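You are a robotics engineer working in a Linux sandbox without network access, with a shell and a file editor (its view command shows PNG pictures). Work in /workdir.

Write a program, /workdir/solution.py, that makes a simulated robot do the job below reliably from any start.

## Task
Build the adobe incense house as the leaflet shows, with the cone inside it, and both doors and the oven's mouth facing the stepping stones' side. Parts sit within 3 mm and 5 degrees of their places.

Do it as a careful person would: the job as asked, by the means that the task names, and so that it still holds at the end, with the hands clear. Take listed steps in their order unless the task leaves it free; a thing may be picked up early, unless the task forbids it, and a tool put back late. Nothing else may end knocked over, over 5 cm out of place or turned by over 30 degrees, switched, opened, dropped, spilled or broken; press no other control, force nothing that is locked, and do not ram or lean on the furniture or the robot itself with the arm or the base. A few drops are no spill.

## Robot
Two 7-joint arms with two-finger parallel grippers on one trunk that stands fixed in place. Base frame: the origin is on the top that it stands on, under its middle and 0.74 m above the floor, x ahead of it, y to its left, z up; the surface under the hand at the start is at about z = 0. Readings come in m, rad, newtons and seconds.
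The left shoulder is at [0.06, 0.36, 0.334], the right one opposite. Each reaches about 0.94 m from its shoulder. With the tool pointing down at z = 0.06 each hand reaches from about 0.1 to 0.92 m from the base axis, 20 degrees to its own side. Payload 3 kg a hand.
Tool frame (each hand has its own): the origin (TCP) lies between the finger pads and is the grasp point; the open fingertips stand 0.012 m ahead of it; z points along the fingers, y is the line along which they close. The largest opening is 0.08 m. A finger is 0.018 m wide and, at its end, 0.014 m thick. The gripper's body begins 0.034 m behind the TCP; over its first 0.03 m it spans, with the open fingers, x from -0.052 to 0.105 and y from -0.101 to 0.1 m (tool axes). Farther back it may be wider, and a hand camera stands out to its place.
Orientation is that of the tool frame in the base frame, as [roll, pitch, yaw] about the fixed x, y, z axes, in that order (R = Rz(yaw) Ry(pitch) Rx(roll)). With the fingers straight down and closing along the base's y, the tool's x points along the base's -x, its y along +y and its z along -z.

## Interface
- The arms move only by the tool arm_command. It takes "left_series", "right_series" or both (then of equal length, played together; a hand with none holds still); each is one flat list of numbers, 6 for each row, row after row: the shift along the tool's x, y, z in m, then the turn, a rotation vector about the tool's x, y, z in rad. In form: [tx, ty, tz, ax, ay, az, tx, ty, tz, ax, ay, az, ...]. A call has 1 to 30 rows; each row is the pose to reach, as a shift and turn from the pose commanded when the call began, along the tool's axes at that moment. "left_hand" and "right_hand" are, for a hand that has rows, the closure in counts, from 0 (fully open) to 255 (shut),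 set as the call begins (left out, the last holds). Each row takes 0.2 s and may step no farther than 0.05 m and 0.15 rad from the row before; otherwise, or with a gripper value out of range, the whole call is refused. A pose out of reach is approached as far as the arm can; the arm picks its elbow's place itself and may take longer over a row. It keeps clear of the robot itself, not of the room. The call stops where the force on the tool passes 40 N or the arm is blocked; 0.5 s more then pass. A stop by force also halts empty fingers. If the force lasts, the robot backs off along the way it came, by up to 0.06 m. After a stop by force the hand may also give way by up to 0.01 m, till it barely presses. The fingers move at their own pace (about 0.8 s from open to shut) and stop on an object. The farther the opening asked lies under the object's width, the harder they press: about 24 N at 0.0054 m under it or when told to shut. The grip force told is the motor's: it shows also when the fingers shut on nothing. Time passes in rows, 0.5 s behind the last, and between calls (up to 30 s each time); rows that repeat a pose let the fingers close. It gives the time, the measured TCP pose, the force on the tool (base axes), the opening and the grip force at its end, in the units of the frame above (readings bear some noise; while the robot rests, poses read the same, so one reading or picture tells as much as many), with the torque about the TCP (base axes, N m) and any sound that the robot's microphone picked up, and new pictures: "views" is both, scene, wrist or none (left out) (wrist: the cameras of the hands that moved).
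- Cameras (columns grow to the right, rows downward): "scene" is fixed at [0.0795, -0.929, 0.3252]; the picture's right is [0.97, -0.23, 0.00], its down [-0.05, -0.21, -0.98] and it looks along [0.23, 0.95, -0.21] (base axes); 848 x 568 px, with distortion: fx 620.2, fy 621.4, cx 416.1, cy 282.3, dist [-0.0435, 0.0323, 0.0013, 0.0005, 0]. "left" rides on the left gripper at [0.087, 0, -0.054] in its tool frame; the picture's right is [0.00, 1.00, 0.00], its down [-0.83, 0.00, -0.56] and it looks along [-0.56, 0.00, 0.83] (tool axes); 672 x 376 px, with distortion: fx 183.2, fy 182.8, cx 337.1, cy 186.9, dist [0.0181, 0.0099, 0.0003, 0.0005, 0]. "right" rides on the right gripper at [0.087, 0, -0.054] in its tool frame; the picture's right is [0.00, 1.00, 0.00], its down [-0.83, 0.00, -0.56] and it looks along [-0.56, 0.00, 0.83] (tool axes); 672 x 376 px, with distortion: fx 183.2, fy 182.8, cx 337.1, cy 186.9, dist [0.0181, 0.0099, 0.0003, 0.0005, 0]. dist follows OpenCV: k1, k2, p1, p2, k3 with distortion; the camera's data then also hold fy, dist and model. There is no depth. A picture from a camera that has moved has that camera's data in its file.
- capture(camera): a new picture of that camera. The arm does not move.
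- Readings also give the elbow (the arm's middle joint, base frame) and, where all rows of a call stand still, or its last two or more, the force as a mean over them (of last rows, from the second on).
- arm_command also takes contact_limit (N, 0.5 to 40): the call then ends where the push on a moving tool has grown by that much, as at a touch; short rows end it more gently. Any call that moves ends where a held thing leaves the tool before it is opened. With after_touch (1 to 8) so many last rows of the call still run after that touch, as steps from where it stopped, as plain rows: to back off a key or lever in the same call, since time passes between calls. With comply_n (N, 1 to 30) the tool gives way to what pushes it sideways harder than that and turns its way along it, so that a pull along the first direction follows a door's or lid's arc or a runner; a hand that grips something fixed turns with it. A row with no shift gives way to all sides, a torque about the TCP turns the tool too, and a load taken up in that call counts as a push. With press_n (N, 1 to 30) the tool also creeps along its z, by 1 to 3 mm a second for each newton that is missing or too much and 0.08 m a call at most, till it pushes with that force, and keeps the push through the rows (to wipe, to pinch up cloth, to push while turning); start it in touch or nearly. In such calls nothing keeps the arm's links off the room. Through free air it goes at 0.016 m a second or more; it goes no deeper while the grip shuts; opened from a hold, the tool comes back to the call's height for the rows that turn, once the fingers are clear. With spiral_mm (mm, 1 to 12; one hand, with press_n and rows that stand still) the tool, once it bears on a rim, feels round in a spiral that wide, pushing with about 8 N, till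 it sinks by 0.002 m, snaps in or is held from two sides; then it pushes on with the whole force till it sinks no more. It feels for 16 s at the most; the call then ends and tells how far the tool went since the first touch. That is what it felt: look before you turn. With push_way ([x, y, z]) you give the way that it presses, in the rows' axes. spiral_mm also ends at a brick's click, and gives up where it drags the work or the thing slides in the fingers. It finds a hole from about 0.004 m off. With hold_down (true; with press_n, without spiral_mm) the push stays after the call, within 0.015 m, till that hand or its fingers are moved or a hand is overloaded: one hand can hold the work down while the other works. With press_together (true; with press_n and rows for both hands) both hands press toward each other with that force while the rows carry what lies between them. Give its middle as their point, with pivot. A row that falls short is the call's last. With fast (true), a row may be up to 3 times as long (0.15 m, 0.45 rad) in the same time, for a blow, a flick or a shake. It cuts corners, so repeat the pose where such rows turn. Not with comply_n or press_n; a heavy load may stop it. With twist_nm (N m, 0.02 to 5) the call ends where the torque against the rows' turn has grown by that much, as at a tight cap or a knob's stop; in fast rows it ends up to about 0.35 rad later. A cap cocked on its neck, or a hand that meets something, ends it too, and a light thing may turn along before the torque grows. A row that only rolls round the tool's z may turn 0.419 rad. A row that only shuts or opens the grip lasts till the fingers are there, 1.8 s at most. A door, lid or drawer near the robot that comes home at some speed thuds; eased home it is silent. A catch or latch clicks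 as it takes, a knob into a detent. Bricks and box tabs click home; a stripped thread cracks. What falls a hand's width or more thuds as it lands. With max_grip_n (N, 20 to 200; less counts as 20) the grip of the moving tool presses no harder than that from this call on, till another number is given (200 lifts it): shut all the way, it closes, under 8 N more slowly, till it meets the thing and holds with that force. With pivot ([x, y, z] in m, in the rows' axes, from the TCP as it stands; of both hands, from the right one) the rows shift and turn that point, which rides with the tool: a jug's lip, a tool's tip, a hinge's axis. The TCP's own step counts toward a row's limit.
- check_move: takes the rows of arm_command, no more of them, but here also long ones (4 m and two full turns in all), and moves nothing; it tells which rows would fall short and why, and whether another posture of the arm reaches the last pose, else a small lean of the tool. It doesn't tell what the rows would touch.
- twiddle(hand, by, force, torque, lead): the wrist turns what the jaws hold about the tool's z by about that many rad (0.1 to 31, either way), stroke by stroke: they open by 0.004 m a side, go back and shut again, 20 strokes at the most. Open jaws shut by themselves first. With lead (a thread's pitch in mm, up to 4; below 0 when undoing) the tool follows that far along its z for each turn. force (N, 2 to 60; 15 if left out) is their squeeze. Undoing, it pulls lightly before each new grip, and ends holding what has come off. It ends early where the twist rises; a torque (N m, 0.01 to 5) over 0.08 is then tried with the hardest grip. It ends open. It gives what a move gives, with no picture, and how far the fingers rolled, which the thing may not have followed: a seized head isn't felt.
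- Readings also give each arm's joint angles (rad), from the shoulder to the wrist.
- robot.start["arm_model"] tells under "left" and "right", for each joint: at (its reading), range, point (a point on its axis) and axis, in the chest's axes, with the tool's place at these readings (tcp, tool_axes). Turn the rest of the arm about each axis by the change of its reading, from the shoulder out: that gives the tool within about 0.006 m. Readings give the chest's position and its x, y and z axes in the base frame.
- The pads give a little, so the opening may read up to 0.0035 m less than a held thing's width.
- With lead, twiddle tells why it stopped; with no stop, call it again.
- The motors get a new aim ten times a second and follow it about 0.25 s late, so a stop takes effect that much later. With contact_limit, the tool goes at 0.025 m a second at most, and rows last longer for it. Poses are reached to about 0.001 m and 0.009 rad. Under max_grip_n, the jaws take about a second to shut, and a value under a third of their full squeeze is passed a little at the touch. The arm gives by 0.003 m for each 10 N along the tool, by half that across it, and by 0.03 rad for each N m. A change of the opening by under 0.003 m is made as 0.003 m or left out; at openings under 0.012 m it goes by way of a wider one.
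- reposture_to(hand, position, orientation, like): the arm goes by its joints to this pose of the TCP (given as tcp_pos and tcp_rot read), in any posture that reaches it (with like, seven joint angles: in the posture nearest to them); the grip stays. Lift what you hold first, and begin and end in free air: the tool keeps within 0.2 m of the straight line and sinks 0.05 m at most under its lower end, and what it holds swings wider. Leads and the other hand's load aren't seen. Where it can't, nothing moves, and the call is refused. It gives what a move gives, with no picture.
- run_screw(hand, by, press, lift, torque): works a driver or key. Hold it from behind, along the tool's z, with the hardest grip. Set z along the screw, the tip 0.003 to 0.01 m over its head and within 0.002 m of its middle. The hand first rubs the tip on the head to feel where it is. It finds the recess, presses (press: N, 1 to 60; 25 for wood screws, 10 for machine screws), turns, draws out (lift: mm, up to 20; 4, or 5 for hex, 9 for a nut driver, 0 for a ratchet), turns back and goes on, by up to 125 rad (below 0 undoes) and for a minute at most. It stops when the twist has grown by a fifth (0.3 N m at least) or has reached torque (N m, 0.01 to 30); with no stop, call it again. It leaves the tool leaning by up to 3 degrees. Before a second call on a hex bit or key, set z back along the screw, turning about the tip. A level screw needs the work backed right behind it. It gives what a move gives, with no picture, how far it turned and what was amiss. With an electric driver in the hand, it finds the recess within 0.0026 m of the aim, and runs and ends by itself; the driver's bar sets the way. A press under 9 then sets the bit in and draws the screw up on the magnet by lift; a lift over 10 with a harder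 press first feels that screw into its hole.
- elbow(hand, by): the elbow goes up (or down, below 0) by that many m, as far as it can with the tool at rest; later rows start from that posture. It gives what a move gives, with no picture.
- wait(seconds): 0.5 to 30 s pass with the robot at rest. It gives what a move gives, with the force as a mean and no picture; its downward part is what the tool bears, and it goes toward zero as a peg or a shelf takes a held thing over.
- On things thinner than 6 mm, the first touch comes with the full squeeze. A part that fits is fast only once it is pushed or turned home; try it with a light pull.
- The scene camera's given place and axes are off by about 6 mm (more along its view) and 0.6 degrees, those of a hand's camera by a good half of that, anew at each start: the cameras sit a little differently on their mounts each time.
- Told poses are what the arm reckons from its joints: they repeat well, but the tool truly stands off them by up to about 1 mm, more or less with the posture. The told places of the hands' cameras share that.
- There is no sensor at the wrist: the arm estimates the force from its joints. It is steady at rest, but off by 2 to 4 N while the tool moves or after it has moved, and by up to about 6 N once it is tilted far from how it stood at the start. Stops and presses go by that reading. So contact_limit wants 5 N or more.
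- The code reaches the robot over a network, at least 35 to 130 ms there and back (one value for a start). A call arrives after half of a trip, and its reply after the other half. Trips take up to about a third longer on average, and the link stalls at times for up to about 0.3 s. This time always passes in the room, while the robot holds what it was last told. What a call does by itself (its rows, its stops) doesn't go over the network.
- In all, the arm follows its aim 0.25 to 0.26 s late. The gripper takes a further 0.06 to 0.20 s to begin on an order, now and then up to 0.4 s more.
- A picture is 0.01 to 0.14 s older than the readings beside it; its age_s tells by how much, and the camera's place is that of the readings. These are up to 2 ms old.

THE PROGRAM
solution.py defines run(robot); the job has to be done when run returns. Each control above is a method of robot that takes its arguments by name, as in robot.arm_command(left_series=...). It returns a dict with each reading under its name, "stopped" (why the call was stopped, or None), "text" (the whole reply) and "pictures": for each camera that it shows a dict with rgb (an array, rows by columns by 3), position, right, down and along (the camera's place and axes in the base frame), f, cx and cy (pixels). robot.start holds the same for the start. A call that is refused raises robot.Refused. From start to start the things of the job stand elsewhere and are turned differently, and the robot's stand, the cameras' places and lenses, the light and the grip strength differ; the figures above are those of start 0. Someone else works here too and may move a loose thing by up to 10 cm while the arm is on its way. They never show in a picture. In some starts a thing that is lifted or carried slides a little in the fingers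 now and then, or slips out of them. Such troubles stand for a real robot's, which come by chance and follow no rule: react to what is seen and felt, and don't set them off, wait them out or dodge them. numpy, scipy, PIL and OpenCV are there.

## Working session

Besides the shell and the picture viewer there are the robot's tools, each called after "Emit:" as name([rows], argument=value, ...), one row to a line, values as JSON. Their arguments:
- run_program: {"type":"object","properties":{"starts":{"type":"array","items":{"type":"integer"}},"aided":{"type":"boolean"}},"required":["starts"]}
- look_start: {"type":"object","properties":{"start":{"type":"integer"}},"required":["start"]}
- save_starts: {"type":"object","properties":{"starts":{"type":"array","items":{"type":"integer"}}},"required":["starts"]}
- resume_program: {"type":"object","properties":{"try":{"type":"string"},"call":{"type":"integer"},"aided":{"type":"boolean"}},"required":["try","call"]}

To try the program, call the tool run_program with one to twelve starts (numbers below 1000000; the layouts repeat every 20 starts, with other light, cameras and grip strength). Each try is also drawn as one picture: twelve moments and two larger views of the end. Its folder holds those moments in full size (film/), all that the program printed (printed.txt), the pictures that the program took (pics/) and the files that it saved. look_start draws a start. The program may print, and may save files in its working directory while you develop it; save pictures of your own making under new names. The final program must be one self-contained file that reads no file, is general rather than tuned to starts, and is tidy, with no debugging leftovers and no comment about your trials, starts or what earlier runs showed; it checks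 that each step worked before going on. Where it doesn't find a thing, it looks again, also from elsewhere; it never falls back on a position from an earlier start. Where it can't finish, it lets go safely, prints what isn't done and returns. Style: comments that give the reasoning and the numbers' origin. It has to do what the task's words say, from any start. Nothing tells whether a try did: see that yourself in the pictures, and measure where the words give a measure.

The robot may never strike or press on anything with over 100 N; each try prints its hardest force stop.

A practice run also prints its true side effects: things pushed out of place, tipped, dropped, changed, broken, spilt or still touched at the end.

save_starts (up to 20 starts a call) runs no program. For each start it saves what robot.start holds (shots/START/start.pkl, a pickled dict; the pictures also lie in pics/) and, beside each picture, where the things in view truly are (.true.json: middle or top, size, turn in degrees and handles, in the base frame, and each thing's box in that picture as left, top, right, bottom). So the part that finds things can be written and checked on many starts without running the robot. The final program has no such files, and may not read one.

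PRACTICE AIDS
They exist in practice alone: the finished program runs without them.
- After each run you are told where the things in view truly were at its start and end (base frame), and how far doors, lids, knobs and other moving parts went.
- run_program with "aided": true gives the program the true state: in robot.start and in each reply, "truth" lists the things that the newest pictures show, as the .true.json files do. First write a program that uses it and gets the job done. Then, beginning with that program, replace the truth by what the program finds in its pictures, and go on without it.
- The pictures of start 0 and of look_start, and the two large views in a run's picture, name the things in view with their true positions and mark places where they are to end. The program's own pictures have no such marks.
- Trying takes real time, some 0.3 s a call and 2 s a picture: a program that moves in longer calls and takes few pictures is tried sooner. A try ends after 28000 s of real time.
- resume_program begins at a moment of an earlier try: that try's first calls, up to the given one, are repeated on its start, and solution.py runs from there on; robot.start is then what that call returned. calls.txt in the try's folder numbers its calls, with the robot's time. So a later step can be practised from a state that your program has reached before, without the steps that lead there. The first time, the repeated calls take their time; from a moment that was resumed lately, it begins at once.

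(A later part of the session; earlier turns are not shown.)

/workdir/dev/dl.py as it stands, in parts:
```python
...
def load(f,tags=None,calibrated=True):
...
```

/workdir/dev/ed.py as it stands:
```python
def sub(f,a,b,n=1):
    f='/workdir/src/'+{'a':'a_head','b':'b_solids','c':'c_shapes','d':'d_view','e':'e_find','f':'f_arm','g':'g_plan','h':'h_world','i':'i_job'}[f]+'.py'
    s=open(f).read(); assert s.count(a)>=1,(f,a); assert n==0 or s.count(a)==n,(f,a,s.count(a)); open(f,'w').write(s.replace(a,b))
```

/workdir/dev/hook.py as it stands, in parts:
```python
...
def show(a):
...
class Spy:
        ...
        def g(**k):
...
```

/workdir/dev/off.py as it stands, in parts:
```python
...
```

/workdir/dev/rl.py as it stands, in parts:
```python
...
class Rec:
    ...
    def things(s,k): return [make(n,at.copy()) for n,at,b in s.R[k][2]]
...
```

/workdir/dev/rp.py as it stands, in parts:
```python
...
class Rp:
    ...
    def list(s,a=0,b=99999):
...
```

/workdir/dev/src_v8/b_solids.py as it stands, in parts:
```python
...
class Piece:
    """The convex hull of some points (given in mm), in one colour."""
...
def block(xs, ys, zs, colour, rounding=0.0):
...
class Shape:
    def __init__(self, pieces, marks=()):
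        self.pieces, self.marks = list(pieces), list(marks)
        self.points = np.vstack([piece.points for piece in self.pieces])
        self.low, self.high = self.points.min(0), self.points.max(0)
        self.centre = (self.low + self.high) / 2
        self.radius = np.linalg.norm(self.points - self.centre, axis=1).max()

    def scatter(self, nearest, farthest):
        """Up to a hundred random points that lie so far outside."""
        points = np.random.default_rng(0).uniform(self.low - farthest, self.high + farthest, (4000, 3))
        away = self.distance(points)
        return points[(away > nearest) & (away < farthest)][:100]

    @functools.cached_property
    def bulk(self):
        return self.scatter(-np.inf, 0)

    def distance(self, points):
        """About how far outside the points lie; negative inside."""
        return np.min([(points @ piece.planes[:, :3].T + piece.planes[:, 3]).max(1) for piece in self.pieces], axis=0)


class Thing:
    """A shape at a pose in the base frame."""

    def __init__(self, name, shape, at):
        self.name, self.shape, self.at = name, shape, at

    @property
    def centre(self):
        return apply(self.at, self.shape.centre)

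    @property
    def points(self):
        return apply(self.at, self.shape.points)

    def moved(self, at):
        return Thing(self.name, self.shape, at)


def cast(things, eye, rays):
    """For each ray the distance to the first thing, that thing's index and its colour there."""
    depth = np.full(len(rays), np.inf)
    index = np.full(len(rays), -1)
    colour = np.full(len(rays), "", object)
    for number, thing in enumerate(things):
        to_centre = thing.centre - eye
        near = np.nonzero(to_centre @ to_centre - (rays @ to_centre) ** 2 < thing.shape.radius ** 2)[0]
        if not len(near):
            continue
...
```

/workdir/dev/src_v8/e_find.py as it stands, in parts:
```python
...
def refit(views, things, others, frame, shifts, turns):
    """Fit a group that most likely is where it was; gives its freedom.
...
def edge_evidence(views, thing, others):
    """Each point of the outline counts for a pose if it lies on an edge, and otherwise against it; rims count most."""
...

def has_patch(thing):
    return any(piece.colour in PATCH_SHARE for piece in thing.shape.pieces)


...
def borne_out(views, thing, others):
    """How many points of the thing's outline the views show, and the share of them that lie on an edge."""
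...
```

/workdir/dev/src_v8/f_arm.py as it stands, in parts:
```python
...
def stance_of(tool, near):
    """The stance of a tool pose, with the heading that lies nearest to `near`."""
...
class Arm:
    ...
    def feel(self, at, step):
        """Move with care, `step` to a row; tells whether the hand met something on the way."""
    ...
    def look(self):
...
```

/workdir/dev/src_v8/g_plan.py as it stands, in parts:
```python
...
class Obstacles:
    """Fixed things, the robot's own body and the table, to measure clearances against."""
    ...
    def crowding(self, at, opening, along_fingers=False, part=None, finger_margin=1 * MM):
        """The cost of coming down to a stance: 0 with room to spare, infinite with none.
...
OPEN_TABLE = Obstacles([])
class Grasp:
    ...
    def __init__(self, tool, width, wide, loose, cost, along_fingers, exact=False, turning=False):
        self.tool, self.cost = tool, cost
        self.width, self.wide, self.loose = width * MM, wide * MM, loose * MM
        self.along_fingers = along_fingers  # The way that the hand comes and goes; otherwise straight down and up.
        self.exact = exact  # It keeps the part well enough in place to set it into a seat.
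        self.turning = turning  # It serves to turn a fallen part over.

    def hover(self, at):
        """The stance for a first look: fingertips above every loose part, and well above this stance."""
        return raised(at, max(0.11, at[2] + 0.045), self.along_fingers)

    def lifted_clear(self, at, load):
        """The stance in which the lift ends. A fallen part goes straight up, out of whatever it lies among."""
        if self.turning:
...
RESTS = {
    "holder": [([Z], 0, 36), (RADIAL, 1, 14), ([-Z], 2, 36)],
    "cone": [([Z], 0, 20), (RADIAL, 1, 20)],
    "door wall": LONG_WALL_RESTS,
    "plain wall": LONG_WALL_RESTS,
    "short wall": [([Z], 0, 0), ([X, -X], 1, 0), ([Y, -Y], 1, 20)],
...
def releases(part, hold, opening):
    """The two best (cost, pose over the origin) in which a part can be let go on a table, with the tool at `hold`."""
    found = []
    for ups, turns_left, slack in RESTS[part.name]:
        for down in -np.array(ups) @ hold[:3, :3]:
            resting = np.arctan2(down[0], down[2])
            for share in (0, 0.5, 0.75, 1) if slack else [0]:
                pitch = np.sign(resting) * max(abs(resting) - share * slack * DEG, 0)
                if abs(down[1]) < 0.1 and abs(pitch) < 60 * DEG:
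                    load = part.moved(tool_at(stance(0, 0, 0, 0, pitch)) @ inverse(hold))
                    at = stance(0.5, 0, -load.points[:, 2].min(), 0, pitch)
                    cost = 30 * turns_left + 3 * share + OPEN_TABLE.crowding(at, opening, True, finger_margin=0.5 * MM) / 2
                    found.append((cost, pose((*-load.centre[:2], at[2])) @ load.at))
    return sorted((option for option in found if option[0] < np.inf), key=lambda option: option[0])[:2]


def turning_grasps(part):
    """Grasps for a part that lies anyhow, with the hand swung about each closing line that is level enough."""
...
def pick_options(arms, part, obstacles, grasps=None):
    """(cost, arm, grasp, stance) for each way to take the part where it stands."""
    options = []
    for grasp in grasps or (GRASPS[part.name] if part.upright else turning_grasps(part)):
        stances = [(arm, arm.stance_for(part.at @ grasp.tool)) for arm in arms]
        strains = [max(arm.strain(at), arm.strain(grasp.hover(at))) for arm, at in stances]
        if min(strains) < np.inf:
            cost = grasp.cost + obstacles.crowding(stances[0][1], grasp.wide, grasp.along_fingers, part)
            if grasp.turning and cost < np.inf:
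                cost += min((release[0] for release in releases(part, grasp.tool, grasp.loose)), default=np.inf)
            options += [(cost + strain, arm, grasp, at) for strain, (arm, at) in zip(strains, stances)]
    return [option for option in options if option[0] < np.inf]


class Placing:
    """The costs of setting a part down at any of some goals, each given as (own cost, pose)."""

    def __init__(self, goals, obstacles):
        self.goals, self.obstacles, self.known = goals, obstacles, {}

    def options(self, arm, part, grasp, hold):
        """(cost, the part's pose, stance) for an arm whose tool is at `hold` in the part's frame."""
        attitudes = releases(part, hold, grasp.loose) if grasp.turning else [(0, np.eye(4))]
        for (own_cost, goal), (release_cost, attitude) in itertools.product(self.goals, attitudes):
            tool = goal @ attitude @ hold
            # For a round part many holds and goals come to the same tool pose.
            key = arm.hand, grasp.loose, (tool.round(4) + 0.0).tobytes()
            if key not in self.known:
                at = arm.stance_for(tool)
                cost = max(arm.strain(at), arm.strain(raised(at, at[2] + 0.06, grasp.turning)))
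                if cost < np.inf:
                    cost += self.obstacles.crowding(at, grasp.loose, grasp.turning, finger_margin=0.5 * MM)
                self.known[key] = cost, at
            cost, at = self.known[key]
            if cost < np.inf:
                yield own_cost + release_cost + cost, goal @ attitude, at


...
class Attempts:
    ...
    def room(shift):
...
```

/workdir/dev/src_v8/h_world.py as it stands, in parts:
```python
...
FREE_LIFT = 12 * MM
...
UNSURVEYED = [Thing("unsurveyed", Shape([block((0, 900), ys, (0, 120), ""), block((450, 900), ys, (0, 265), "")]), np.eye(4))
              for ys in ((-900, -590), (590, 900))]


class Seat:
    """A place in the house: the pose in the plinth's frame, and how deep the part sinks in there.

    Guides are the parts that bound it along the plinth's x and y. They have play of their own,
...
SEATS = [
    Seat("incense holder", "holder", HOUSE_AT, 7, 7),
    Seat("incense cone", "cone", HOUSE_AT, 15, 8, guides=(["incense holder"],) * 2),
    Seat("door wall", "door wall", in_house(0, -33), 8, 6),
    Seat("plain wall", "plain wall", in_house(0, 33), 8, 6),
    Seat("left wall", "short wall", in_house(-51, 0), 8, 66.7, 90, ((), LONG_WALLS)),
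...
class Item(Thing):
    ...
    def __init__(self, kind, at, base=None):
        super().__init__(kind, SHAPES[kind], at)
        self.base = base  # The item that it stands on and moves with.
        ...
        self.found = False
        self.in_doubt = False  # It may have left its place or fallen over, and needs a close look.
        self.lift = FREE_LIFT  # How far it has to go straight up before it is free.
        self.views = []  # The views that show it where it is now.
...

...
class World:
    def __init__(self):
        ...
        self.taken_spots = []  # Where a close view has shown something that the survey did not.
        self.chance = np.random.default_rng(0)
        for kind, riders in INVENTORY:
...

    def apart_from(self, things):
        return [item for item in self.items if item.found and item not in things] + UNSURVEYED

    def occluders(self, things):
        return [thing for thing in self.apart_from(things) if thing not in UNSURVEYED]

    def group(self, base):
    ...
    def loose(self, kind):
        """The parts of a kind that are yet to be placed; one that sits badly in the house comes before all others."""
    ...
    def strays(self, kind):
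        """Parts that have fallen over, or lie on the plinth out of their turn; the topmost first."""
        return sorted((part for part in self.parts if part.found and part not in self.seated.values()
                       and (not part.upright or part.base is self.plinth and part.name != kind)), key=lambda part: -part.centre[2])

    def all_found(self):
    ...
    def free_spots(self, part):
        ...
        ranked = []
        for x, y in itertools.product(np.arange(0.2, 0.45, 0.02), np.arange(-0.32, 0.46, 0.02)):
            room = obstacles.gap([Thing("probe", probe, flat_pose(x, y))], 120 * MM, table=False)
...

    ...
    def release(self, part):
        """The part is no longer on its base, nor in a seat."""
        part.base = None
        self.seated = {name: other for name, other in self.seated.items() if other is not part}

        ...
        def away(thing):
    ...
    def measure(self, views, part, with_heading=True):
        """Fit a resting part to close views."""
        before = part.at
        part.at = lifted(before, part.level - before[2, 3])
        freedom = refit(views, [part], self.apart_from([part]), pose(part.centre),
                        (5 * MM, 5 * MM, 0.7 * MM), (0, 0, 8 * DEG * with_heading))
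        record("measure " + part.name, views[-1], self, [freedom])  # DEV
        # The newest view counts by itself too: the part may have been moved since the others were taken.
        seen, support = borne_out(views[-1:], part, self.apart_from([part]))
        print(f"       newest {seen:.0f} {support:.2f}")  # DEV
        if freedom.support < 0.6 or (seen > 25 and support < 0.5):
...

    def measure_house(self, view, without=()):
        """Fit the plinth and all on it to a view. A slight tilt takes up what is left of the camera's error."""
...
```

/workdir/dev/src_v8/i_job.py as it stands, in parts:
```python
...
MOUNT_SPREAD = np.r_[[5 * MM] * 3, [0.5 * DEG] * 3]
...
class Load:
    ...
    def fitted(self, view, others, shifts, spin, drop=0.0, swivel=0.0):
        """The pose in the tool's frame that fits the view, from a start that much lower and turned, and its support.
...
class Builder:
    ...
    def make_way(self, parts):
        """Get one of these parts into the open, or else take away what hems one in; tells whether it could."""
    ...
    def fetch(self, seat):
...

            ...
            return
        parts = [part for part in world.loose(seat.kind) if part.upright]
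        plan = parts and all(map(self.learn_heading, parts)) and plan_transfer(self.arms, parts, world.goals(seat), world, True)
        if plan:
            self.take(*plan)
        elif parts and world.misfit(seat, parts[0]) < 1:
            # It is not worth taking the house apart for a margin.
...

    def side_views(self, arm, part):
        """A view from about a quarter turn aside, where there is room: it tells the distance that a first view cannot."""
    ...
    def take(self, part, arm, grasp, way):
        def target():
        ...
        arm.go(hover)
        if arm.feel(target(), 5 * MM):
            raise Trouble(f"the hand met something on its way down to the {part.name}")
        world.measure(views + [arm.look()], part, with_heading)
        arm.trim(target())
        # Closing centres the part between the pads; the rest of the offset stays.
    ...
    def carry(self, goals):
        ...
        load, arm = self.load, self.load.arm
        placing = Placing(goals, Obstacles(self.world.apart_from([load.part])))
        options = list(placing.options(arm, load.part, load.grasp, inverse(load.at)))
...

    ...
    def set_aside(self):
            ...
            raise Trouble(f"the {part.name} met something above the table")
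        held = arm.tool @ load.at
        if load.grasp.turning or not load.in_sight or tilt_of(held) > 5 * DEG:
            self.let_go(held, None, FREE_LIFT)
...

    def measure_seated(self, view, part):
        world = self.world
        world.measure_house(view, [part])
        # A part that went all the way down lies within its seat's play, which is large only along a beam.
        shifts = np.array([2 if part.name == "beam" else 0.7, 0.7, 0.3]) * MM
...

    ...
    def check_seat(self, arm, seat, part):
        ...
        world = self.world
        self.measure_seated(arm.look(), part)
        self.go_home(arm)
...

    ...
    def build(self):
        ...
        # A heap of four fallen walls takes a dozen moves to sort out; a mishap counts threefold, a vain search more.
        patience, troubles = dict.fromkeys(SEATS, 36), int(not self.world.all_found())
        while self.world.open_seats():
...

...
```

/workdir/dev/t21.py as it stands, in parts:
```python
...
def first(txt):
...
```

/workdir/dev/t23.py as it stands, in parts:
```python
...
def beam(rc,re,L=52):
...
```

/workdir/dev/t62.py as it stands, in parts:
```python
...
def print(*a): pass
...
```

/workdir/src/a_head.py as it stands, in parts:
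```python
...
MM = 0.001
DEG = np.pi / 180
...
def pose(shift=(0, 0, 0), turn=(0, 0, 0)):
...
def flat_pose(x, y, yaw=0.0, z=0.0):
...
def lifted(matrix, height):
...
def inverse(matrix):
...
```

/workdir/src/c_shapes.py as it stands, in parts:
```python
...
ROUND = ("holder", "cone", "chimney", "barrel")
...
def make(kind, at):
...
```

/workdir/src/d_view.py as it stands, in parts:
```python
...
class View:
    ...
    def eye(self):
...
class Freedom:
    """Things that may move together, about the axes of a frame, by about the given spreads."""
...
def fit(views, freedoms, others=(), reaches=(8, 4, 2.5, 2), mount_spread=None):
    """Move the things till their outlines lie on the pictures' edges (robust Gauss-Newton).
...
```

```bash
cd /workdir; export OMP_NUM_THREADS=1; python3 - <<'E'
exec(open('/workdir/dev/ed.py').read())
sub('e','''def has_patch(thing):''','''def fit_lengthwise(views, beam, others, lead):
    """Slide a beam along its length to where the views bear it out best, if that is better by more than `lead`.

    Its ends are too short to draw an ordinary fit toward them from more than 2 mm away."""
    trials = [beam.moved(beam.at @ pose(X * shift * MM)) for shift in np.arange(-21, 22, 1.5)]
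    scores = [edge_evidence(views, trial, others) for trial in trials]
    print("     lengthwise", len(views), f"{1.5 * np.argmax(scores) - 21:.1f} lead {max(scores) - scores[14]:.1f} of {max(scores):.0f}")  # DEV
    if max(scores) > edge_evidence(views, beam, others) + lead:
        beam.at = trials[np.argmax(scores)].at


def has_patch(thing):''')
sub('h','''        before = part.at
        part.at = lifted(before, part.level - before[2, 3])
        freedom = refit(views, [part], self.apart_from([part]), pose(part.centre),
                        (5 * MM, 5 * MM, 0.7 * MM), (0, 0, 8 * DEG * with_heading))
''','''        def fitted():
            return refit(views, [part], others, pose(part.centre), (5 * MM, 5 * MM, 0.7 * MM), (0, 0, 8 * DEG * with_heading))

        before, others = part.at, self.apart_from([part])
        part.at = lifted(before, part.level - before[2, 3])
        freedom = fitted()
        if part.name == "beam":
            fit_lengthwise(views, part, others, 1.5)
            freedom = fitted()
''')
sub('h','''        seen, support = borne_out(views[-1:], part, self.apart_from([part]))
        print(f"       newest''','''        seen, support = borne_out(views[-1:], part, others)
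        print(f"       newest''')
sub('i','''    def measure_seated(self, view, part):
        world = self.world
        world.measure_house(view, [part])
''','''    def measure_seated(self, arm, part):
        world, view = self.world, arm.look()
        world.measure_house(view, [part])
        if part.name == "beam":
            # Only from the side do both its ends show. Two views may disagree by a millimetre, hence the wide lead.
            fit_lengthwise([view] + self.side_views(arm, part), part, world.apart_from([part]), 6)
''')
sub('i','self.measure_seated(arm.look(), part)','self.measure_seated(arm, part)')
E
cat > dev/t81.py <<'E'
exec(open('/workdir/dev/rp.py').read())
r=Rp('029_start206')
def calib(h,ns,at):
    V=[r.view(n) for n in ns]
    f=Freedom([make('plinth',at)],at,(15*MM,15*MM,.15*MM),(.15*DEG,.15*DEG,6*DEG)); fit(V,[f],reaches=(12,8,6,4,3,2,2),mount_spread=MOUNT_SPREAD); print(h,f.support,show(r.M[h].error),show(f.things[0].at))
calib('left',(34,38,42),flat_pose(.318,.036,-86*DEG))
w=World()
for it in w.items: it.found=False
bd=next(i for i in w.items if i.name=='board'); beams=[i for i in w.items if i.name=='beam']
for k,(c,ns) in enumerate([((.131,-.159),(399,403,410)),((.153,-.19),(450,458,464)),((.175,-.221),(506,None,519))]):
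  for off in (11.5,-8,4,0):
    T=flat_pose(.153,-.19,36*DEG)@pose(X*off*MM); bd.at=T; bd.found=True
    for j,b in enumerate(beams): b.at=T@pose((0,(38-38*j)*MM,14*MM)); b.found=j>=k; b.level=14*MM
    b=beams[k]; V=[]; out=[]
    for n in ns:
        if n: V.append(r.view(n,0.02))
        t=time.time(); w.measure(V,b); out.append(show(inverse(flat_pose(*c,36*DEG,14*MM))@b.at))
    print(k,off,*out,f'{time.time()-t:.1f}s')
E
python3 dev/t81.py | grep -v newest
```

```text
left 0.9957983193277311 [-0.6 2.8 1.0 0.2 0.1 -0.4] [318.5 36.7 0.5 0.0 -0.1 -85.6]
     lengthwise 1 -6.0 lead 4.0 of 20
     lengthwise 2 0.0 lead 0.0 of 54
     lengthwise 3 -1.5 lead 0.8 of 67
0 11.5 [-0.4 0.0 0.1 -0.0 0.0 -0.5] [0.2 -0.2 1.2 -0.0 0.0 -0.3] [0.0 -0.2 1.3 -0.0 0.0 -0.5] 1.0s
     lengthwise 1 6.0 lead 3.4 of 20
     lengthwise 2 0.0 lead 0.0 of 53
     lengthwise 3 -1.5 lead 0.5 of 67
0 -8 [-0.4 0.0 -0.0 -0.0 0.0 -0.5] [0.2 -0.2 1.2 -0.0 0.0 -0.3] [0.1 -0.2 1.4 -0.0 0.0 -0.5] 1.0s
     lengthwise 1 -1.5 lead 0.2 of 20
     lengthwise 2 0.0 lead 0.0 of 54
     lengthwise 3 -1.5 lead 0.8 of 67
0 4 [-0.4 0.1 0.1 0.0 0.0 -0.5] [0.2 -0.1 1.3 -0.0 0.0 -0.3] [0.2 -0.2 1.3 -0.0 0.0 -0.5] 1.0s
     lengthwise 1 0.0 lead 0.0 of 20
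     lengthwise 2 0.0 lead 0.0 of 54
     lengthwise 3 -1.5 lead 0.9 of 67
0 0 [-0.4 -0.0 0.0 -0.0 0.0 -0.6] [0.2 -0.2 1.2 -0.0 0.0 -0.3] [-0.1 -0.2 1.3 -0.0 0.0 -0.5] 1.0s
     lengthwise 1 -13.5 lead 5.6 of 22
     lengthwise 2 0.0 lead 0.0 of 50
     lengthwise 3 0.0 lead 0.0 of 63
1 11.5 [-0.4 0.1 -0.1 0.0 -0.0 -0.2] [0.1 -0.1 0.6 -0.0 -0.0 -0.2] [0.1 -0.3 0.3 -0.0 -0.0 -0.4] 1.0s
     lengthwise 1 7.5 lead 3.8 of 21
     lengthwise 2 0.0 lead 0.0 of 50
     lengthwise 3 0.0 lead 0.0 of 63
1 -8 [-0.3 0.1 -0.0 0.0 -0.0 -0.2] [0.1 -0.1 0.7 -0.0 -0.0 -0.2] [0.1 -0.3 0.3 -0.0 -0.0 -0.4] 1.0s
     lengthwise 1 0.0 lead 0.0 of 21
     lengthwise 2 0.0 lead 0.0 of 50
     lengthwise 3 0.0 lead 0.0 of 63
1 4 [-0.3 0.1 0.0 -0.0 -0.0 -0.2] [0.1 -0.1 0.6 -0.0 -0.0 -0.2] [0.1 -0.3 0.3 -0.0 -0.0 -0.4] 1.0s
     lengthwise 1 0.0 lead 0.0 of 21
     lengthwise 2 0.0 lead 0.0 of 49
     lengthwise 3 0.0 lead 0.0 of 63
1 0 [-0.3 0.1 -0.0 -0.0 -0.0 -0.2] [0.1 -0.1 0.7 -0.0 -0.0 -0.1] [0.1 -0.3 0.3 -0.0 -0.0 -0.4] 1.0s
     lengthwise 1 -15.0 lead 7.9 of 23
     lengthwise 1 0.0 lead 0.0 of 23
     lengthwise 2 0.0 lead 0.0 of 54
2 11.5 [-0.9 0.2 -0.1 -0.0 -0.0 -0.3] [-0.9 0.2 -0.1 -0.0 -0.0 -0.3] [-1.2 0.1 0.5 -0.0 -0.0 -0.3] 0.7s
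     lengthwise 1 0.0 lead 0.0 of 24
     lengthwise 1 0.0 lead 0.0 of 24
     lengthwise 2 0.0 lead 0.0 of 55
2 -8 [-1.0 0.2 -0.1 -0.0 -0.0 -0.2] [-0.9 0.2 -0.1 -0.0 -0.0 -0.3] [-1.2 0.1 0.5 -0.0 -0.0 -0.4] 0.7s
     lengthwise 1 0.0 lead 0.0 of 24
     lengthwise 1 0.0 lead 0.0 of 24
     lengthwise 2 0.0 lead 0.0 of 54
2 4 [-0.9 0.2 -0.1 -0.0 -0.0 -0.3] [-0.9 0.2 -0.1 -0.0 -0.0 -0.3] [-1.2 0.1 0.5 -0.0 -0.0 -0.3] 0.7s
     lengthwise 1 0.0 lead 0.0 of 23
     lengthwise 1 0.0 lead 0.0 of 24
     lengthwise 2 0.0 lead 0.0 of 55
2 0 [-0.9 0.2 -0.1 -0.0 -0.0 -0.3] [-1.0 0.2 -0.1 -0.0 -0.0 -0.3] [-1.2 0.1 0.5 -0.0 -0.0 -0.3] 0.7s
```

```bash
cd /workdir; export OMP_NUM_THREADS=1; python3 - <<'E'
import pickle,glob,re,numpy as np
LAY=pickle.load(open('/workdir/dev/layouts.pkl','rb'))
for s in range(20):
    T=LAY[s]; T=list(T.values()) if isinstance(T,dict) else T
    parts=[t for t in T if any(k in t['name'] for k in ('wall','beam','roof','room','chimney','holder','incense cone','oven','cactus'))]
    c=np.array([t['centre'] for t in parts])
    print(s,*[(t['name'][:8],t['centre'][:2],t['yaw']) for t in T if 'leaflet' in t['name'] or t['name']=='candle'][:4],'parts x',c[:,0].min(),c[:,0].max(),'y',c[:,1].min(),c[:,1].max())
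for f in sorted(glob.glob('runs/02[3-7]*/log.txt')):
    L=[l.strip() for l in open(f) if 'search leaflet' in l][:2]
    print(f.split('/')[1],int(f.split('/')[1][9:])%20,*[l[15:] for l in L])
E
cat dev/plan_dry.py | head -40
```

```text
0 ('candle', [0.297, 0.659], -90.0) ('extruder', [0.584, -0.675], -90.0) ('adobe ho', [0.581, -0.042], -87.0) parts x 0.131 0.502 y -0.32 0.329
1 ('candle', [0.347, 0.709], -90.0) ('adobe ho', [0.639, 0.032], -91.0) parts x 0.174 0.515 y -0.305 0.375
2 ('candle', [0.247, 0.559], -90.0) ('candle', [0.247, 0.611], -90.0) ('extruder', [0.534, -0.775], -90.0) ('adobe ho', [0.526, -0.23], -87.0) parts x 0.057 0.377 y -0.396 0.109
3 ('candle', [0.347, 0.609], -90.0) ('adobe ho', [0.635, -0.114], -89.0) parts x 0.125 0.477 y -0.296 0.276
4 ('extruder', [0.584, -0.625], -90.0) ('adobe ho', [0.589, -0.004], -90.0) ('candle', [0.297, 0.709], -90.0) parts x 0.118 0.429 y -0.271 0.349
5 ('candle', [0.347, 0.709], -90.0) ('adobe ho', [0.632, -0.008], -92.0) parts x 0.142 0.513 y -0.273 0.307
6 ('candle', [0.347, 0.709], -90.0) ('adobe ho', [0.634, 0.02], -90.0) ('extruder', [0.634, -0.625], -90.0) parts x 0.131 0.454 y -0.303 0.387
7 ('candle', [0.347, 0.609], -90.0) ('adobe ho', [0.634, -0.08], -90.0) parts x 0.141 0.422 y -0.327 0.25
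8 ('candle', [0.347, 0.709], -90.0) ('adobe ho', [0.617, -0.048], -84.0) parts x 0.088 0.469 y -0.249 0.426
9 ('candle', [0.347, 0.609], -90.0) ('adobe ho', [0.633, -0.091], -92.0) parts x 0.282 0.48 y -0.386 0.216
10 ('adobe ho', [0.64, 0.011], -91.0) ('candle', [0.347, 0.709], -90.0) parts x 0.139 0.488 y -0.251 0.307
11 ('candle', [0.347, 0.609], -90.0) ('adobe ho', [0.642, -0.046], -90.0) parts x 0.216 0.533 y -0.282 0.225
12 ('candle', [0.347, 0.609], -90.0) ('adobe ho', [0.622, -0.107], -87.0) parts x 0.178 0.471 y -0.376 0.163
13 ('candle', [0.347, 0.609], -90.0) ('adobe ho', [0.622, -0.075], -90.0) parts x 0.116 0.484 y -0.4 0.266
14 ('adobe ho', [0.634, 0.02], -90.0) parts x 0.221 0.522 y -0.328 0.333
15 ('extruder', [0.534, -0.625], -90.0) ('adobe ho', [0.543, 0.037], -90.0) parts x 0.071 0.396 y -0.275 0.349
16 ('adobe ho', [0.639, 0.019], -91.0) parts x 0.262 0.499 y -0.244 0.279
17 ('candle', [0.347, 0.609], -90.0) ('adobe ho', [0.625, -0.075], -87.0) ('candle', [0.347, 0.661], -90.0) parts x 0.121 0.495 y -0.364 0.245
18 ('candle', [0.347, 0.609], -90.0) ('adobe ho', [0.641, -0.023], -90.0) parts x 0.25 0.461 y -0.333 0.227
19 ('adobe ho', [0.6, -0.013], -89.0) parts x 0.189 0.552 y -0.253 0.325
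023_start102 2 0.77 [430.2 -236.2 -0.1 0.0 0.0 2.7] 0.52 [438.0 -681.6 0.1 -0.0 0.0 0.0]
023_start72 12 0.88 [527.5 -111.2 0.0 -0.0 0.0 3.1] 0.25 [427.8 -62.6 0.2 0.0 -0.0 16.0]
023_start74 14 0.84 [538.6 20.9 0.5 -0.0 0.0 -0.0] 0.60 [539.1 -533.0 0.0 0.0 0.0 0.0]
023_start75 15 0.80 [447.1 36.9 0.1 -0.0 0.0 -0.2] 0.87 [437.2 -626.2 0.2 0.0 0.0 -0.1]
023_start77 17 0.77 [531.3 -91.3 0.1 0.0 0.0 2.9] 0.21 [407.8 -166.4 0.1 -0.0 0.0 -0.1]
023_start78 18 0.87 [546.7 -22.5 0.2 0.0 0.0 -0.3] 0.26 [450.2 21.5 0.0 -0.0 0.0 -14.1]
023_start91 11 0.87 [547.8 -46.7 0.6 0.0 0.0 -0.2] 0.27 [419.3 -6.5 0.1 0.0 -0.0 14.6]
023_start96 16 0.89 [544.3 22.1 0.2 -0.0 0.0 -1.2] 0.88 [539.2 -624.8 0.3 0.0 0.0 0.0]
025_start105 5 0.89 [538.5 -4.2 0.2 0.0 0.0 -2.2] 0.95 [538.8 -624.4 0.4 -0.0 0.0 -0.1]
025_start110 10 0.87 [545.8 10.6 0.6 0.0 0.0 -0.7] 0.92 [539.6 -624.6 0.3 0.0 0.0 -0.0]
025_start112 12 0.90 [526.6 -111.6 0.2 -0.0 0.0 3.2] 0.30 [425.0 -61.6 -0.0 0.0 0.0 15.9]
025_start113 13 0.90 [527.0 -76.2 0.4 0.0 0.0 0.0] 0.33 [413.3 -137.6 0.1 0.0 -0.0 14.8]
025_start116 16 0.75 [544.8 32.3 0.3 -0.0 0.0 -1.3] 0.86 [539.8 -625.7 0.3 0.0 0.0 0.2]
025_start118 18 0.85 [547.3 -23.1 -0.2 0.0 0.0 -0.5] 0.37 [391.4 -187.7 -0.1 0.0 -0.0 -16.0]
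025_start119 19 0.84 [504.7 -15.1 0.9 0.0 0.0 0.7] 0.92 [539.0 -624.4 0.5 0.0 0.0 -0.1]
025_start122 2 0.84 [430.6 -236.1 -0.4 0.0 0.0 2.8] 0.42 [349.9 -341.2 -0.1 0.0 0.0 -2.9]
026_start120 0 0.80 [485.1 -49.3 0.4 0.0 0.0 3.0] 0.91 [488.2 -675.3 0.2 -0.0 0.0 -0.0]
026_start121 1 0.87 [545.0 34.0 0.4 0.0 0.0 -1.2] 0.63 [539.3 -642.8 0.1 -0.0 0.0 0.1]
026_start123 3 0.88 [542.0 -117.0 -0.1 -0.0 0.0 0.9] 0.77 [538.2 -677.5 0.1 -0.0 0.0 -0.1]
026_start124 4 0.87 [492.8 -5.5 0.9 -0.0 -0.0 0.4] 0.91 [489.3 -624.5 0.6 0.0 0.0 0.1]
026_start126 6 0.84 [539.4 20.3 0.4 -0.0 0.0 -0.1] 0.87 [539.0 -624.8 0.4 0.0 0.0 -0.1]
026_start127 7 0.87 [539.8 -80.4 0.1 0.0 0.0 -0.0] 0.24 [350.8 -56.8 -0.0 0.0 -0.0 6.6]
026_start128 8 0.71 [524.0 -69.4 0.1 -0.0 0.0 5.7] 0.89 [539.7 -624.6 0.3 0.0 0.0 0.1]
026_start129 9 0.87 [540.1 -87.3 -0.1 0.0 0.0 -2.3] 0.35 [349.5 -297.8 0.1 0.0 -0.0 -15.4]
027_start130 10 0.87 [546.8 10.4 0.2 0.0 0.0 -0.7] 0.90 [539.2 -625.3 0.4 0.0 0.0 -0.1]
027_start131 11 0.88 [548.2 -46.3 0.3 0.0 0.0 -0.0] 0.87 [539.5 -725.1 0.3 -0.0 0.0 -0.1]
027_start134 14 0.87 [538.1 17.8 0.7 0.0 0.0 -0.1] 0.63 [538.7 -509.6 0.1 -0.0 0.0 -0.1]
027_start135 15 0.81 [447.1 37.2 0.8 0.0 0.0 -0.1] 0.90 [438.5 -625.6 0.2 0.0 0.0 0.1]
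027_start137 17 0.88 [530.5 -80.9 0.0 -0.0 0.0 2.9] 0.47 [539.0 -632.6 0.1 -0.0 0.0 -0.1]
027_start143 3 0.90 [541.6 -116.1 0.4 -0.0 0.0 1.0] 0.82 [540.5 -724.3 0.3 -0.0 0.0 -0.1]
027_start144 4 0.87 [493.9 -5.0 0.9 -0.0 0.0 0.3] 0.88 [489.2 -624.9 0.3 0.0 0.0 0.0]
027_start148 8 0.88 [522.3 -56.6 0.5 -0.0 0.0 5.7] 0.89 [539.1 -624.1 0.5 -0.0 0.0 0.0]

def dry(robot, T, arms, only=None):
    w = World(); S = scene(T)
    for it in w.items:
        m = [t for t in S if t.name == it.name]
        if m: it.at = m[0].at; it.found = True; S.remove(m[0])
    w.is_bare = lambda views, part, at: at[1] > -0.27
    if only: return w
    def stage(parts, seat):
        goals = spots_aside(arms, parts[0], w); p = plan_transfer(arms, parts, goals, w)
        if p:
            o = min(Placing(goals, Obstacles(w.apart_from([p[0]]))).options(p[1], p[0], p[2], p[2].tool), key=lambda o: o[0]); p[0].at = o[1]
        return p
    for seat in SEATS:
        parts = w.loose(seat.kind); t0 = time.time()
        if not parts: print("  missing", seat.kind); w.seated[seat.name] = make(seat.kind, w.goal(seat)); continue
        p = plan_transfer(arms, parts, w.goals(seat), w, True)
        if not p:
            print("  NO DIRECT PLAN", seat.name, round(time.time() - t0))
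            p = stage(parts, seat)
            if not p: print("  NO PLAN AT ALL", seat.name, len(pick_options(arms, parts[0], Obstacles(w.apart_from(parts[:1])))))
            else:
                p = plan_transfer(arms, parts, w.goals(seat), w, True)
                if not p: print("  NO SECOND PLAN", seat.name)
        part = p[0] if p else parts[0]
        part.at = w.goal(seat); part.base = w.plinth; w.seated[seat.name] = part
```

```bash
cd /workdir; export OMP_NUM_THREADS=1; python3 - <<'E'
exec(open('/workdir/dev/ed.py').read())
# room
sub('h','''              for ys in ((-900, -590), (590, 900))]
''','''              for ys in ((-900, -590), (590, 900))]
# Reckoned from a leaflet's foot: the room's wall, which is 185 mm or more behind it, less 25 mm for the arm's wrist;
# and the next table's leaflet, which stands up to 60 mm farther forward.
BACKDROP = Shape([block((160, 400), (-1200, 1200), (0, 900), ""),
                  Piece([(x, y, z) for y in (530, 1200) for x, z in ((-60, 0), (75, 265), (200, 265), (200, 0))], "")])
''')
sub('h','''        return [item for item in self.items if item.found and item not in things] + UNSURVEYED

    def occluders(self, things):
        return [thing for thing in self.apart_from(things) if thing not in UNSURVEYED]
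''','''        feet = [item.at[0, 3] for item in self.items if item.found and item.name == "leaflet"]
        return self.occluders(things) + UNSURVEYED + [Thing("unsurveyed", BACKDROP, flat_pose(x, 0)) for x in feet[:1]]

    def occluders(self, things):
        return [item for item in self.items if item.found and item not in things]
''')
sub('h','np.arange(-0.32, 0.46, 0.02)','np.arange(-0.32, 0.41, 0.02)')
# finish one fallen part before the next
sub('h','''        """Parts that have fallen over, or lie on the plinth out of their turn; the topmost first."""
        return sorted((part for part in self.parts if part.found and part not in self.seated.values()
                       and (not part.upright or part.base is self.plinth and part.name != kind)), key=lambda part: -part.centre[2])
''','''        """Parts that have fallen over, or lie on the plinth out of their turn: the one last set aside, then from the top down."""
        return sorted((part for part in self.parts if part.found and part not in self.seated.values()
                       and (not part.upright or part.base is self.plinth and part.name != kind)),
                      key=lambda part: (np.linalg.norm(part.centre[:2] - self.last_spot) > 0.03, -part.centre[2]))
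''')
sub('h','''        self.chance =''','''        self.last_spot = np.zeros(2)  # Where a part was last set aside.
        self.chance =''')
sub('i','''        held = arm.tool @ load.at
        if load.grasp.turning or''','''        held, world.last_spot = arm.tool @ load.at, spot
        if load.grasp.turning or''')
# bumps
sub('h','''        self.lift = FREE_LIFT  # How far''','''        self.bumps = 0  # How often a hand has met something on its way down to it.
        self.lift = FREE_LIFT  # How far''')
sub('h','''        part.base = None
        self.seated =''','''        part.base, part.bumps = None, 0
        self.seated =''')
sub('i','''        if arm.feel(target(), 5 * MM):
            raise''','''        if arm.feel(target(), 5 * MM):
            part.bumps += 1
            arm.setbacks.append(target())
            raise''')
sub('i','''        parts = [part for part in world.loose(seat.kind) if part.upright]
''','''        parts = [part for part in world.loose(seat.kind) if part.upright]
        # Something unseen bars the holds that serve at the seat; any other hold may get the part out.
        if self.make_way([part for part in parts if part.bumps > 1]):
            return
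''')
# look-ahead
sub('g','''    """The two best (cost, pose over the origin) in which a part can be let go on a table, with the tool at `hold`."""
    found = []
    for ups, turns_left, slack in RESTS[part.name]:
        for down in -np.array(ups) @ hold[:3, :3]:
''','''    """The two best ways to let a part go on a table with the tool at `hold`: (cost, pose over the origin, axis then up)."""
    found = []
    for ups, turns_left, slack in RESTS[part.name]:
        for up, down in zip(ups, -np.array(ups) @ hold[:3, :3]):
''')
sub('g','''found.append((cost, pose((*-load.centre[:2], at[2])) @ load.at))''','''found.append((cost, pose((*-load.centre[:2], at[2])) @ load.at, up if turns_left else None))''')
sub('g','''            if grasp.turning and cost < np.inf:
                cost += min((release[0] for release in releases(part, grasp.tool, grasp.loose)), default=np.inf)
''','''            if grasp.turning and cost < np.inf:
                cost += grasp.release_cost(part)
''')
sub('g','''        self.turning = turning  # It serves to turn a fallen part over.
''','''        self.turning = turning  # It serves to turn a fallen part over.
        self.best_release = None

    def release_cost(self, part):
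        if self.best_release is None:
            self.best_release = min((release[0] for release in releases(part, self.tool, self.loose)), default=np.inf)
        return self.best_release
''')
sub('g','''class Placing:
    """The costs of setting a part down at any of some goals, each given as (own cost, pose)."""

    def __init__(self, goals, obstacles):
        self.goals, self.obstacles, self.known = goals, obstacles, {}
''','''@functools.cache
def righting(kind, up):
    """A part at rest over the origin with that axis up, its axis that then points along x, and the best holds to turn it on."""
    ahead = X if up[2] else Z
    part = make(kind, pose(turn=Rotation.from_matrix([ahead, np.cross(up, ahead), up]).as_rotvec()))
    part.at = pose((*-part.centre[:2], -part.points[:, 2].min())) @ part.at
    on_table, best = part.moved(pose(0.5 * X) @ part.at), {}
    for grasp in turning_grasps(on_table):
        at = stance_of(on_table.at @ grasp.tool, 0)
        cost = grasp.cost + OPEN_TABLE.crowding(at, grasp.wide, True, on_table)
        cost += grasp.release_cost(part) if cost < np.inf else 0
        key = round(at[3] / (30 * DEG)) % 12, round(at[4] / (15 * DEG))
        best[key] = min(best.get(key, (np.inf, None)), (cost, grasp), key=lambda option: option[0])
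    ranked = sorted(best.values(), key=lambda option: option[0])
    return part, ahead, [grasp for cost, grasp in ranked[:8] if cost < ranked[0][0] + 15]


def righting_cost(arms, part, up, obstacles):
    """How much harder than at best it is to turn a part on, once it has settled with that axis up.

    For that the hand has to lie over to a certain side, where it needs much room."""
    model, ahead, grasps = righting(part.name, tuple(Y if part.name in ROUND + ("oven",) and not up[2] else up))
    x, y, _ = part.at[:3, :3] @ ahead
    settled = model.moved(flat_pose(*part.centre[:2], np.arctan2(y, x)) @ model.at)
    least = min((grasp.release_cost(model) for grasp in grasps), default=0)
    return min([25] + [option[0] - least for option in pick_options(arms, settled, obstacles, grasps)])


class Placing:
    """The costs of setting a part down at any of some goals, each given as (own cost, pose).

    With arms given, what it will cost them to go on with a part that is not yet upright counts too."""

    def __init__(self, goals, obstacles, arms=()):
        self.goals, self.obstacles, self.arms, self.known = goals, obstacles, arms, {}
''')
sub('g','''if grasp.turning else [(0, np.eye(4))]
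        for (own_cost, goal), (release_cost, attitude) in''','''if grasp.turning else [(0, np.eye(4), None)]
        for (own_cost, goal), (release_cost, attitude, up) in''')
sub('g','''            if cost < np.inf:
                yield own_cost + release_cost + cost,''','''            if cost < np.inf:
                if self.arms and up is not None:
                    cost += 25 if release_cost > attitudes[0][0] + 15 else righting_cost(
                        self.arms, part.moved(goal @ attitude), up, self.obstacles)
                yield own_cost + release_cost + cost,''')
sub('i','placing = Placing(goals, Obstacles(self.world.apart_from([load.part])))','placing = Placing(goals, Obstacles(self.world.apart_from([load.part])), self.arms)')
sub('i','dict.fromkeys(SEATS, 36)','dict.fromkeys(SEATS, 48)')
E
grep -n "UNSURVEYED\|unsurveyed" src/*.py; cat dev/t17.py; cat > dev/t82.py <<'E'
exec(open('/workdir/dev/off.py').read())
for kind in sys.argv[1:]:
    for ups,turns,slack in RESTS[kind]:
        if turns:
            up=Y if len(ups)>4 else ups[0]
            t=time.time(); m,a,G=righting(kind,tuple(up))
            print(kind,up,f'{time.time()-t:.0f}s',*[f'{show(stance_of(m.at@g.tool,0))} c{g.cost:.1f} r{g.release_cost(m):.0f}' for g in G],sep='\n    ',flush=True)
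E
(python3 dev/t82.py "short wall" "plain wall" > /tmp/a.txt 2>&1 & python3 dev/t82.py room cone roof cactus > /tmp/b.txt 2>&1; wait); cat /tmp/a.txt /tmp/b.txt
```

```text
src/h_world.py:19:UNSURVEYED = [Thing("unsurveyed", Shape([block((0, 900), ys, (0, 120), ""), block((450, 900), ys, (0, 265), "")]), np.eye(4))
src/h_world.py:126:        return self.occluders(things) + UNSURVEYED + [Thing("unsurveyed", BACKDROP, flat_pose(x, 0)) for x in feet[:1]]
exec(open('/workdir/dev/dl.py').read())
exec(open('/workdir/dev/hook.py').read().split('def record')[0])
exec(open('/workdir/dev/plan_dry.py').read())
class R:
    class Refused(Exception): pass
    def check_move(s,**k): return {}
LAY=pickle.load(open('dev/layouts.pkl','rb'))
for st in map(int,sys.argv[1:]):
    r=R(); r.start=pickle.load(open(f'shots/{st}/start.pkl','rb')); arms=[Arm(r,h) for h in SIDE]
    for a in arms:
        t=tool_at(a.home); a.reply=dict(a.reply); a.reply[a.hand+'_tcp_pos']=t[:3,3]; a.reply[a.hand+'_tcp_rot']=Rotation.from_matrix(t[:3,:3]).as_euler('xyz')
    print('==',st); t0=time.time(); dry(r,LAY[st],arms); print(round(time.time()-t0),'s',flush=True)
short wall
    [ 1.0  0.0  0.0]
    4s
    [25.4 -0.0 46.4 -180.0 36.0 0.0] c1.0 r0
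    [25.8 -0.0 46.1 0.0 -45.0 -0.0] c1.0 r0
    [8.3 0.0 49.7 -180.0 45.0 0.0] c1.1 r0
    [32.1 -0.0 47.1 0.0 -36.0 -0.0] c2.5 r1
short wall
    [ 0.0  1.0  0.0]
    1s
    [25.6 -0.0 16.2 0.0 -45.0 -0.0] c3.8 r0
plain wall
    [ 1.0  0.0  0.0]
    7s
    [25.4 0.0 104.4 -180.0 36.0 0.0] c1.7 r0
    [25.8 0.0 104.1 -180.0 45.0 0.0] c1.7 r0
    [26.1 0.0 103.7 -180.0 55.0 0.0] c1.7 r0
    [25.8 0.0 104.1 0.0 -45.0 -0.0] c1.7 r0
    [32.1 0.0 105.1 0.0 -36.0 -0.0] c3.2 r1
plain wall
    [ 0.0  1.0  0.0]
    2s
    [0.1 -13.2 16.3 -90.0 -36.0 0.0] c3.4 r31
    [0.1 13.2 16.3 90.0 -36.0 -0.0] c3.4 r31
    [0.1 -15.0 16.2 -90.0 -45.0 0.0] c3.4 r30
    [0.1 15.0 16.2 90.0 -45.0 -0.0] c3.4 r30
room
    [ 1.0  0.0  0.0]
    15s
    [8.7 -0.5 35.7 -180.0 27.0 0.0] c0.5 r2
    [9.5 -0.5 35.1 0.0 -45.0 -0.0] c0.5 r2
    [8.1 -0.5 35.9 -180.0 15.0 0.0] c0.5 r2
    [9.1 -0.5 35.4 0.0 -36.0 -0.0] c0.5 r3
room
    [-0.0 -0.0 -1.0]
    18s
    [0.0 9.9 28.0 -90.0 27.0 0.0] c0.4 r32
    [0.0 -10.9 28.0 90.0 27.0 0.0] c0.4 r32
    [13.4 -0.5 28.0 -180.0 27.0 0.0] c0.5 r32
    [-14.1 -0.5 27.4 -180.0 -45.0 0.0] c0.5 r32
    [-13.4 -0.5 28.0 0.0 27.0 -0.0] c0.5 r32
    [14.1 -0.5 27.4 0.0 -45.0 -0.0] c0.5 r32
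    [0.0 14.2 31.0 90.0 -45.0 0.0] c0.9 r32
    [0.0 -15.2 31.0 -90.0 -45.0 0.0] c0.9 r32
cone
    [ 0.0  1.0  0.0]
    1s
    [0.5 0.0 18.5 0.0 -45.0 -0.0] c3.0 r3
    [-3.1 0.0 18.5 -180.0 27.0 0.0] c3.0 r3
roof
    [-0.0 -0.0 -1.0]
    2s
    [0.0 0.0 20.3 -180.0 0.0 0.0] c0.2 r60
    [0.8 0.0 20.2 -180.0 15.0 0.0] c0.2 r60
    [-0.8 0.0 20.2 -180.0 -15.0 0.0] c0.2 r60
    [-1.4 0.0 20.0 -180.0 -27.0 0.0] c0.2 r60
    [0.0 0.0 20.3 0.0 0.0 -0.0] c0.2 r60
    [-0.8 0.0 20.2 0.0 15.0 -0.0] c0.2 r60
    [0.8 0.0 20.2 0.0 -15.0 -0.0] c0.2 r60
    [1.4 0.0 20.0 0.0 -27.0 -0.0] c0.2 r60
cactus
    [ 0.0  1.0  0.0]
    2s
    [15.4 -0.0 20.0 -180.0 27.0 0.0] c0.9 r2
    [16.4 -0.0 19.4 0.0 -36.0 -0.0] c0.9 r2
    [17.4 -0.0 18.6 0.0 -45.0 -0.0] c0.9 r1
    [13.8 -0.0 20.6 -180.0 15.0 0.0] c0.9 r3
```

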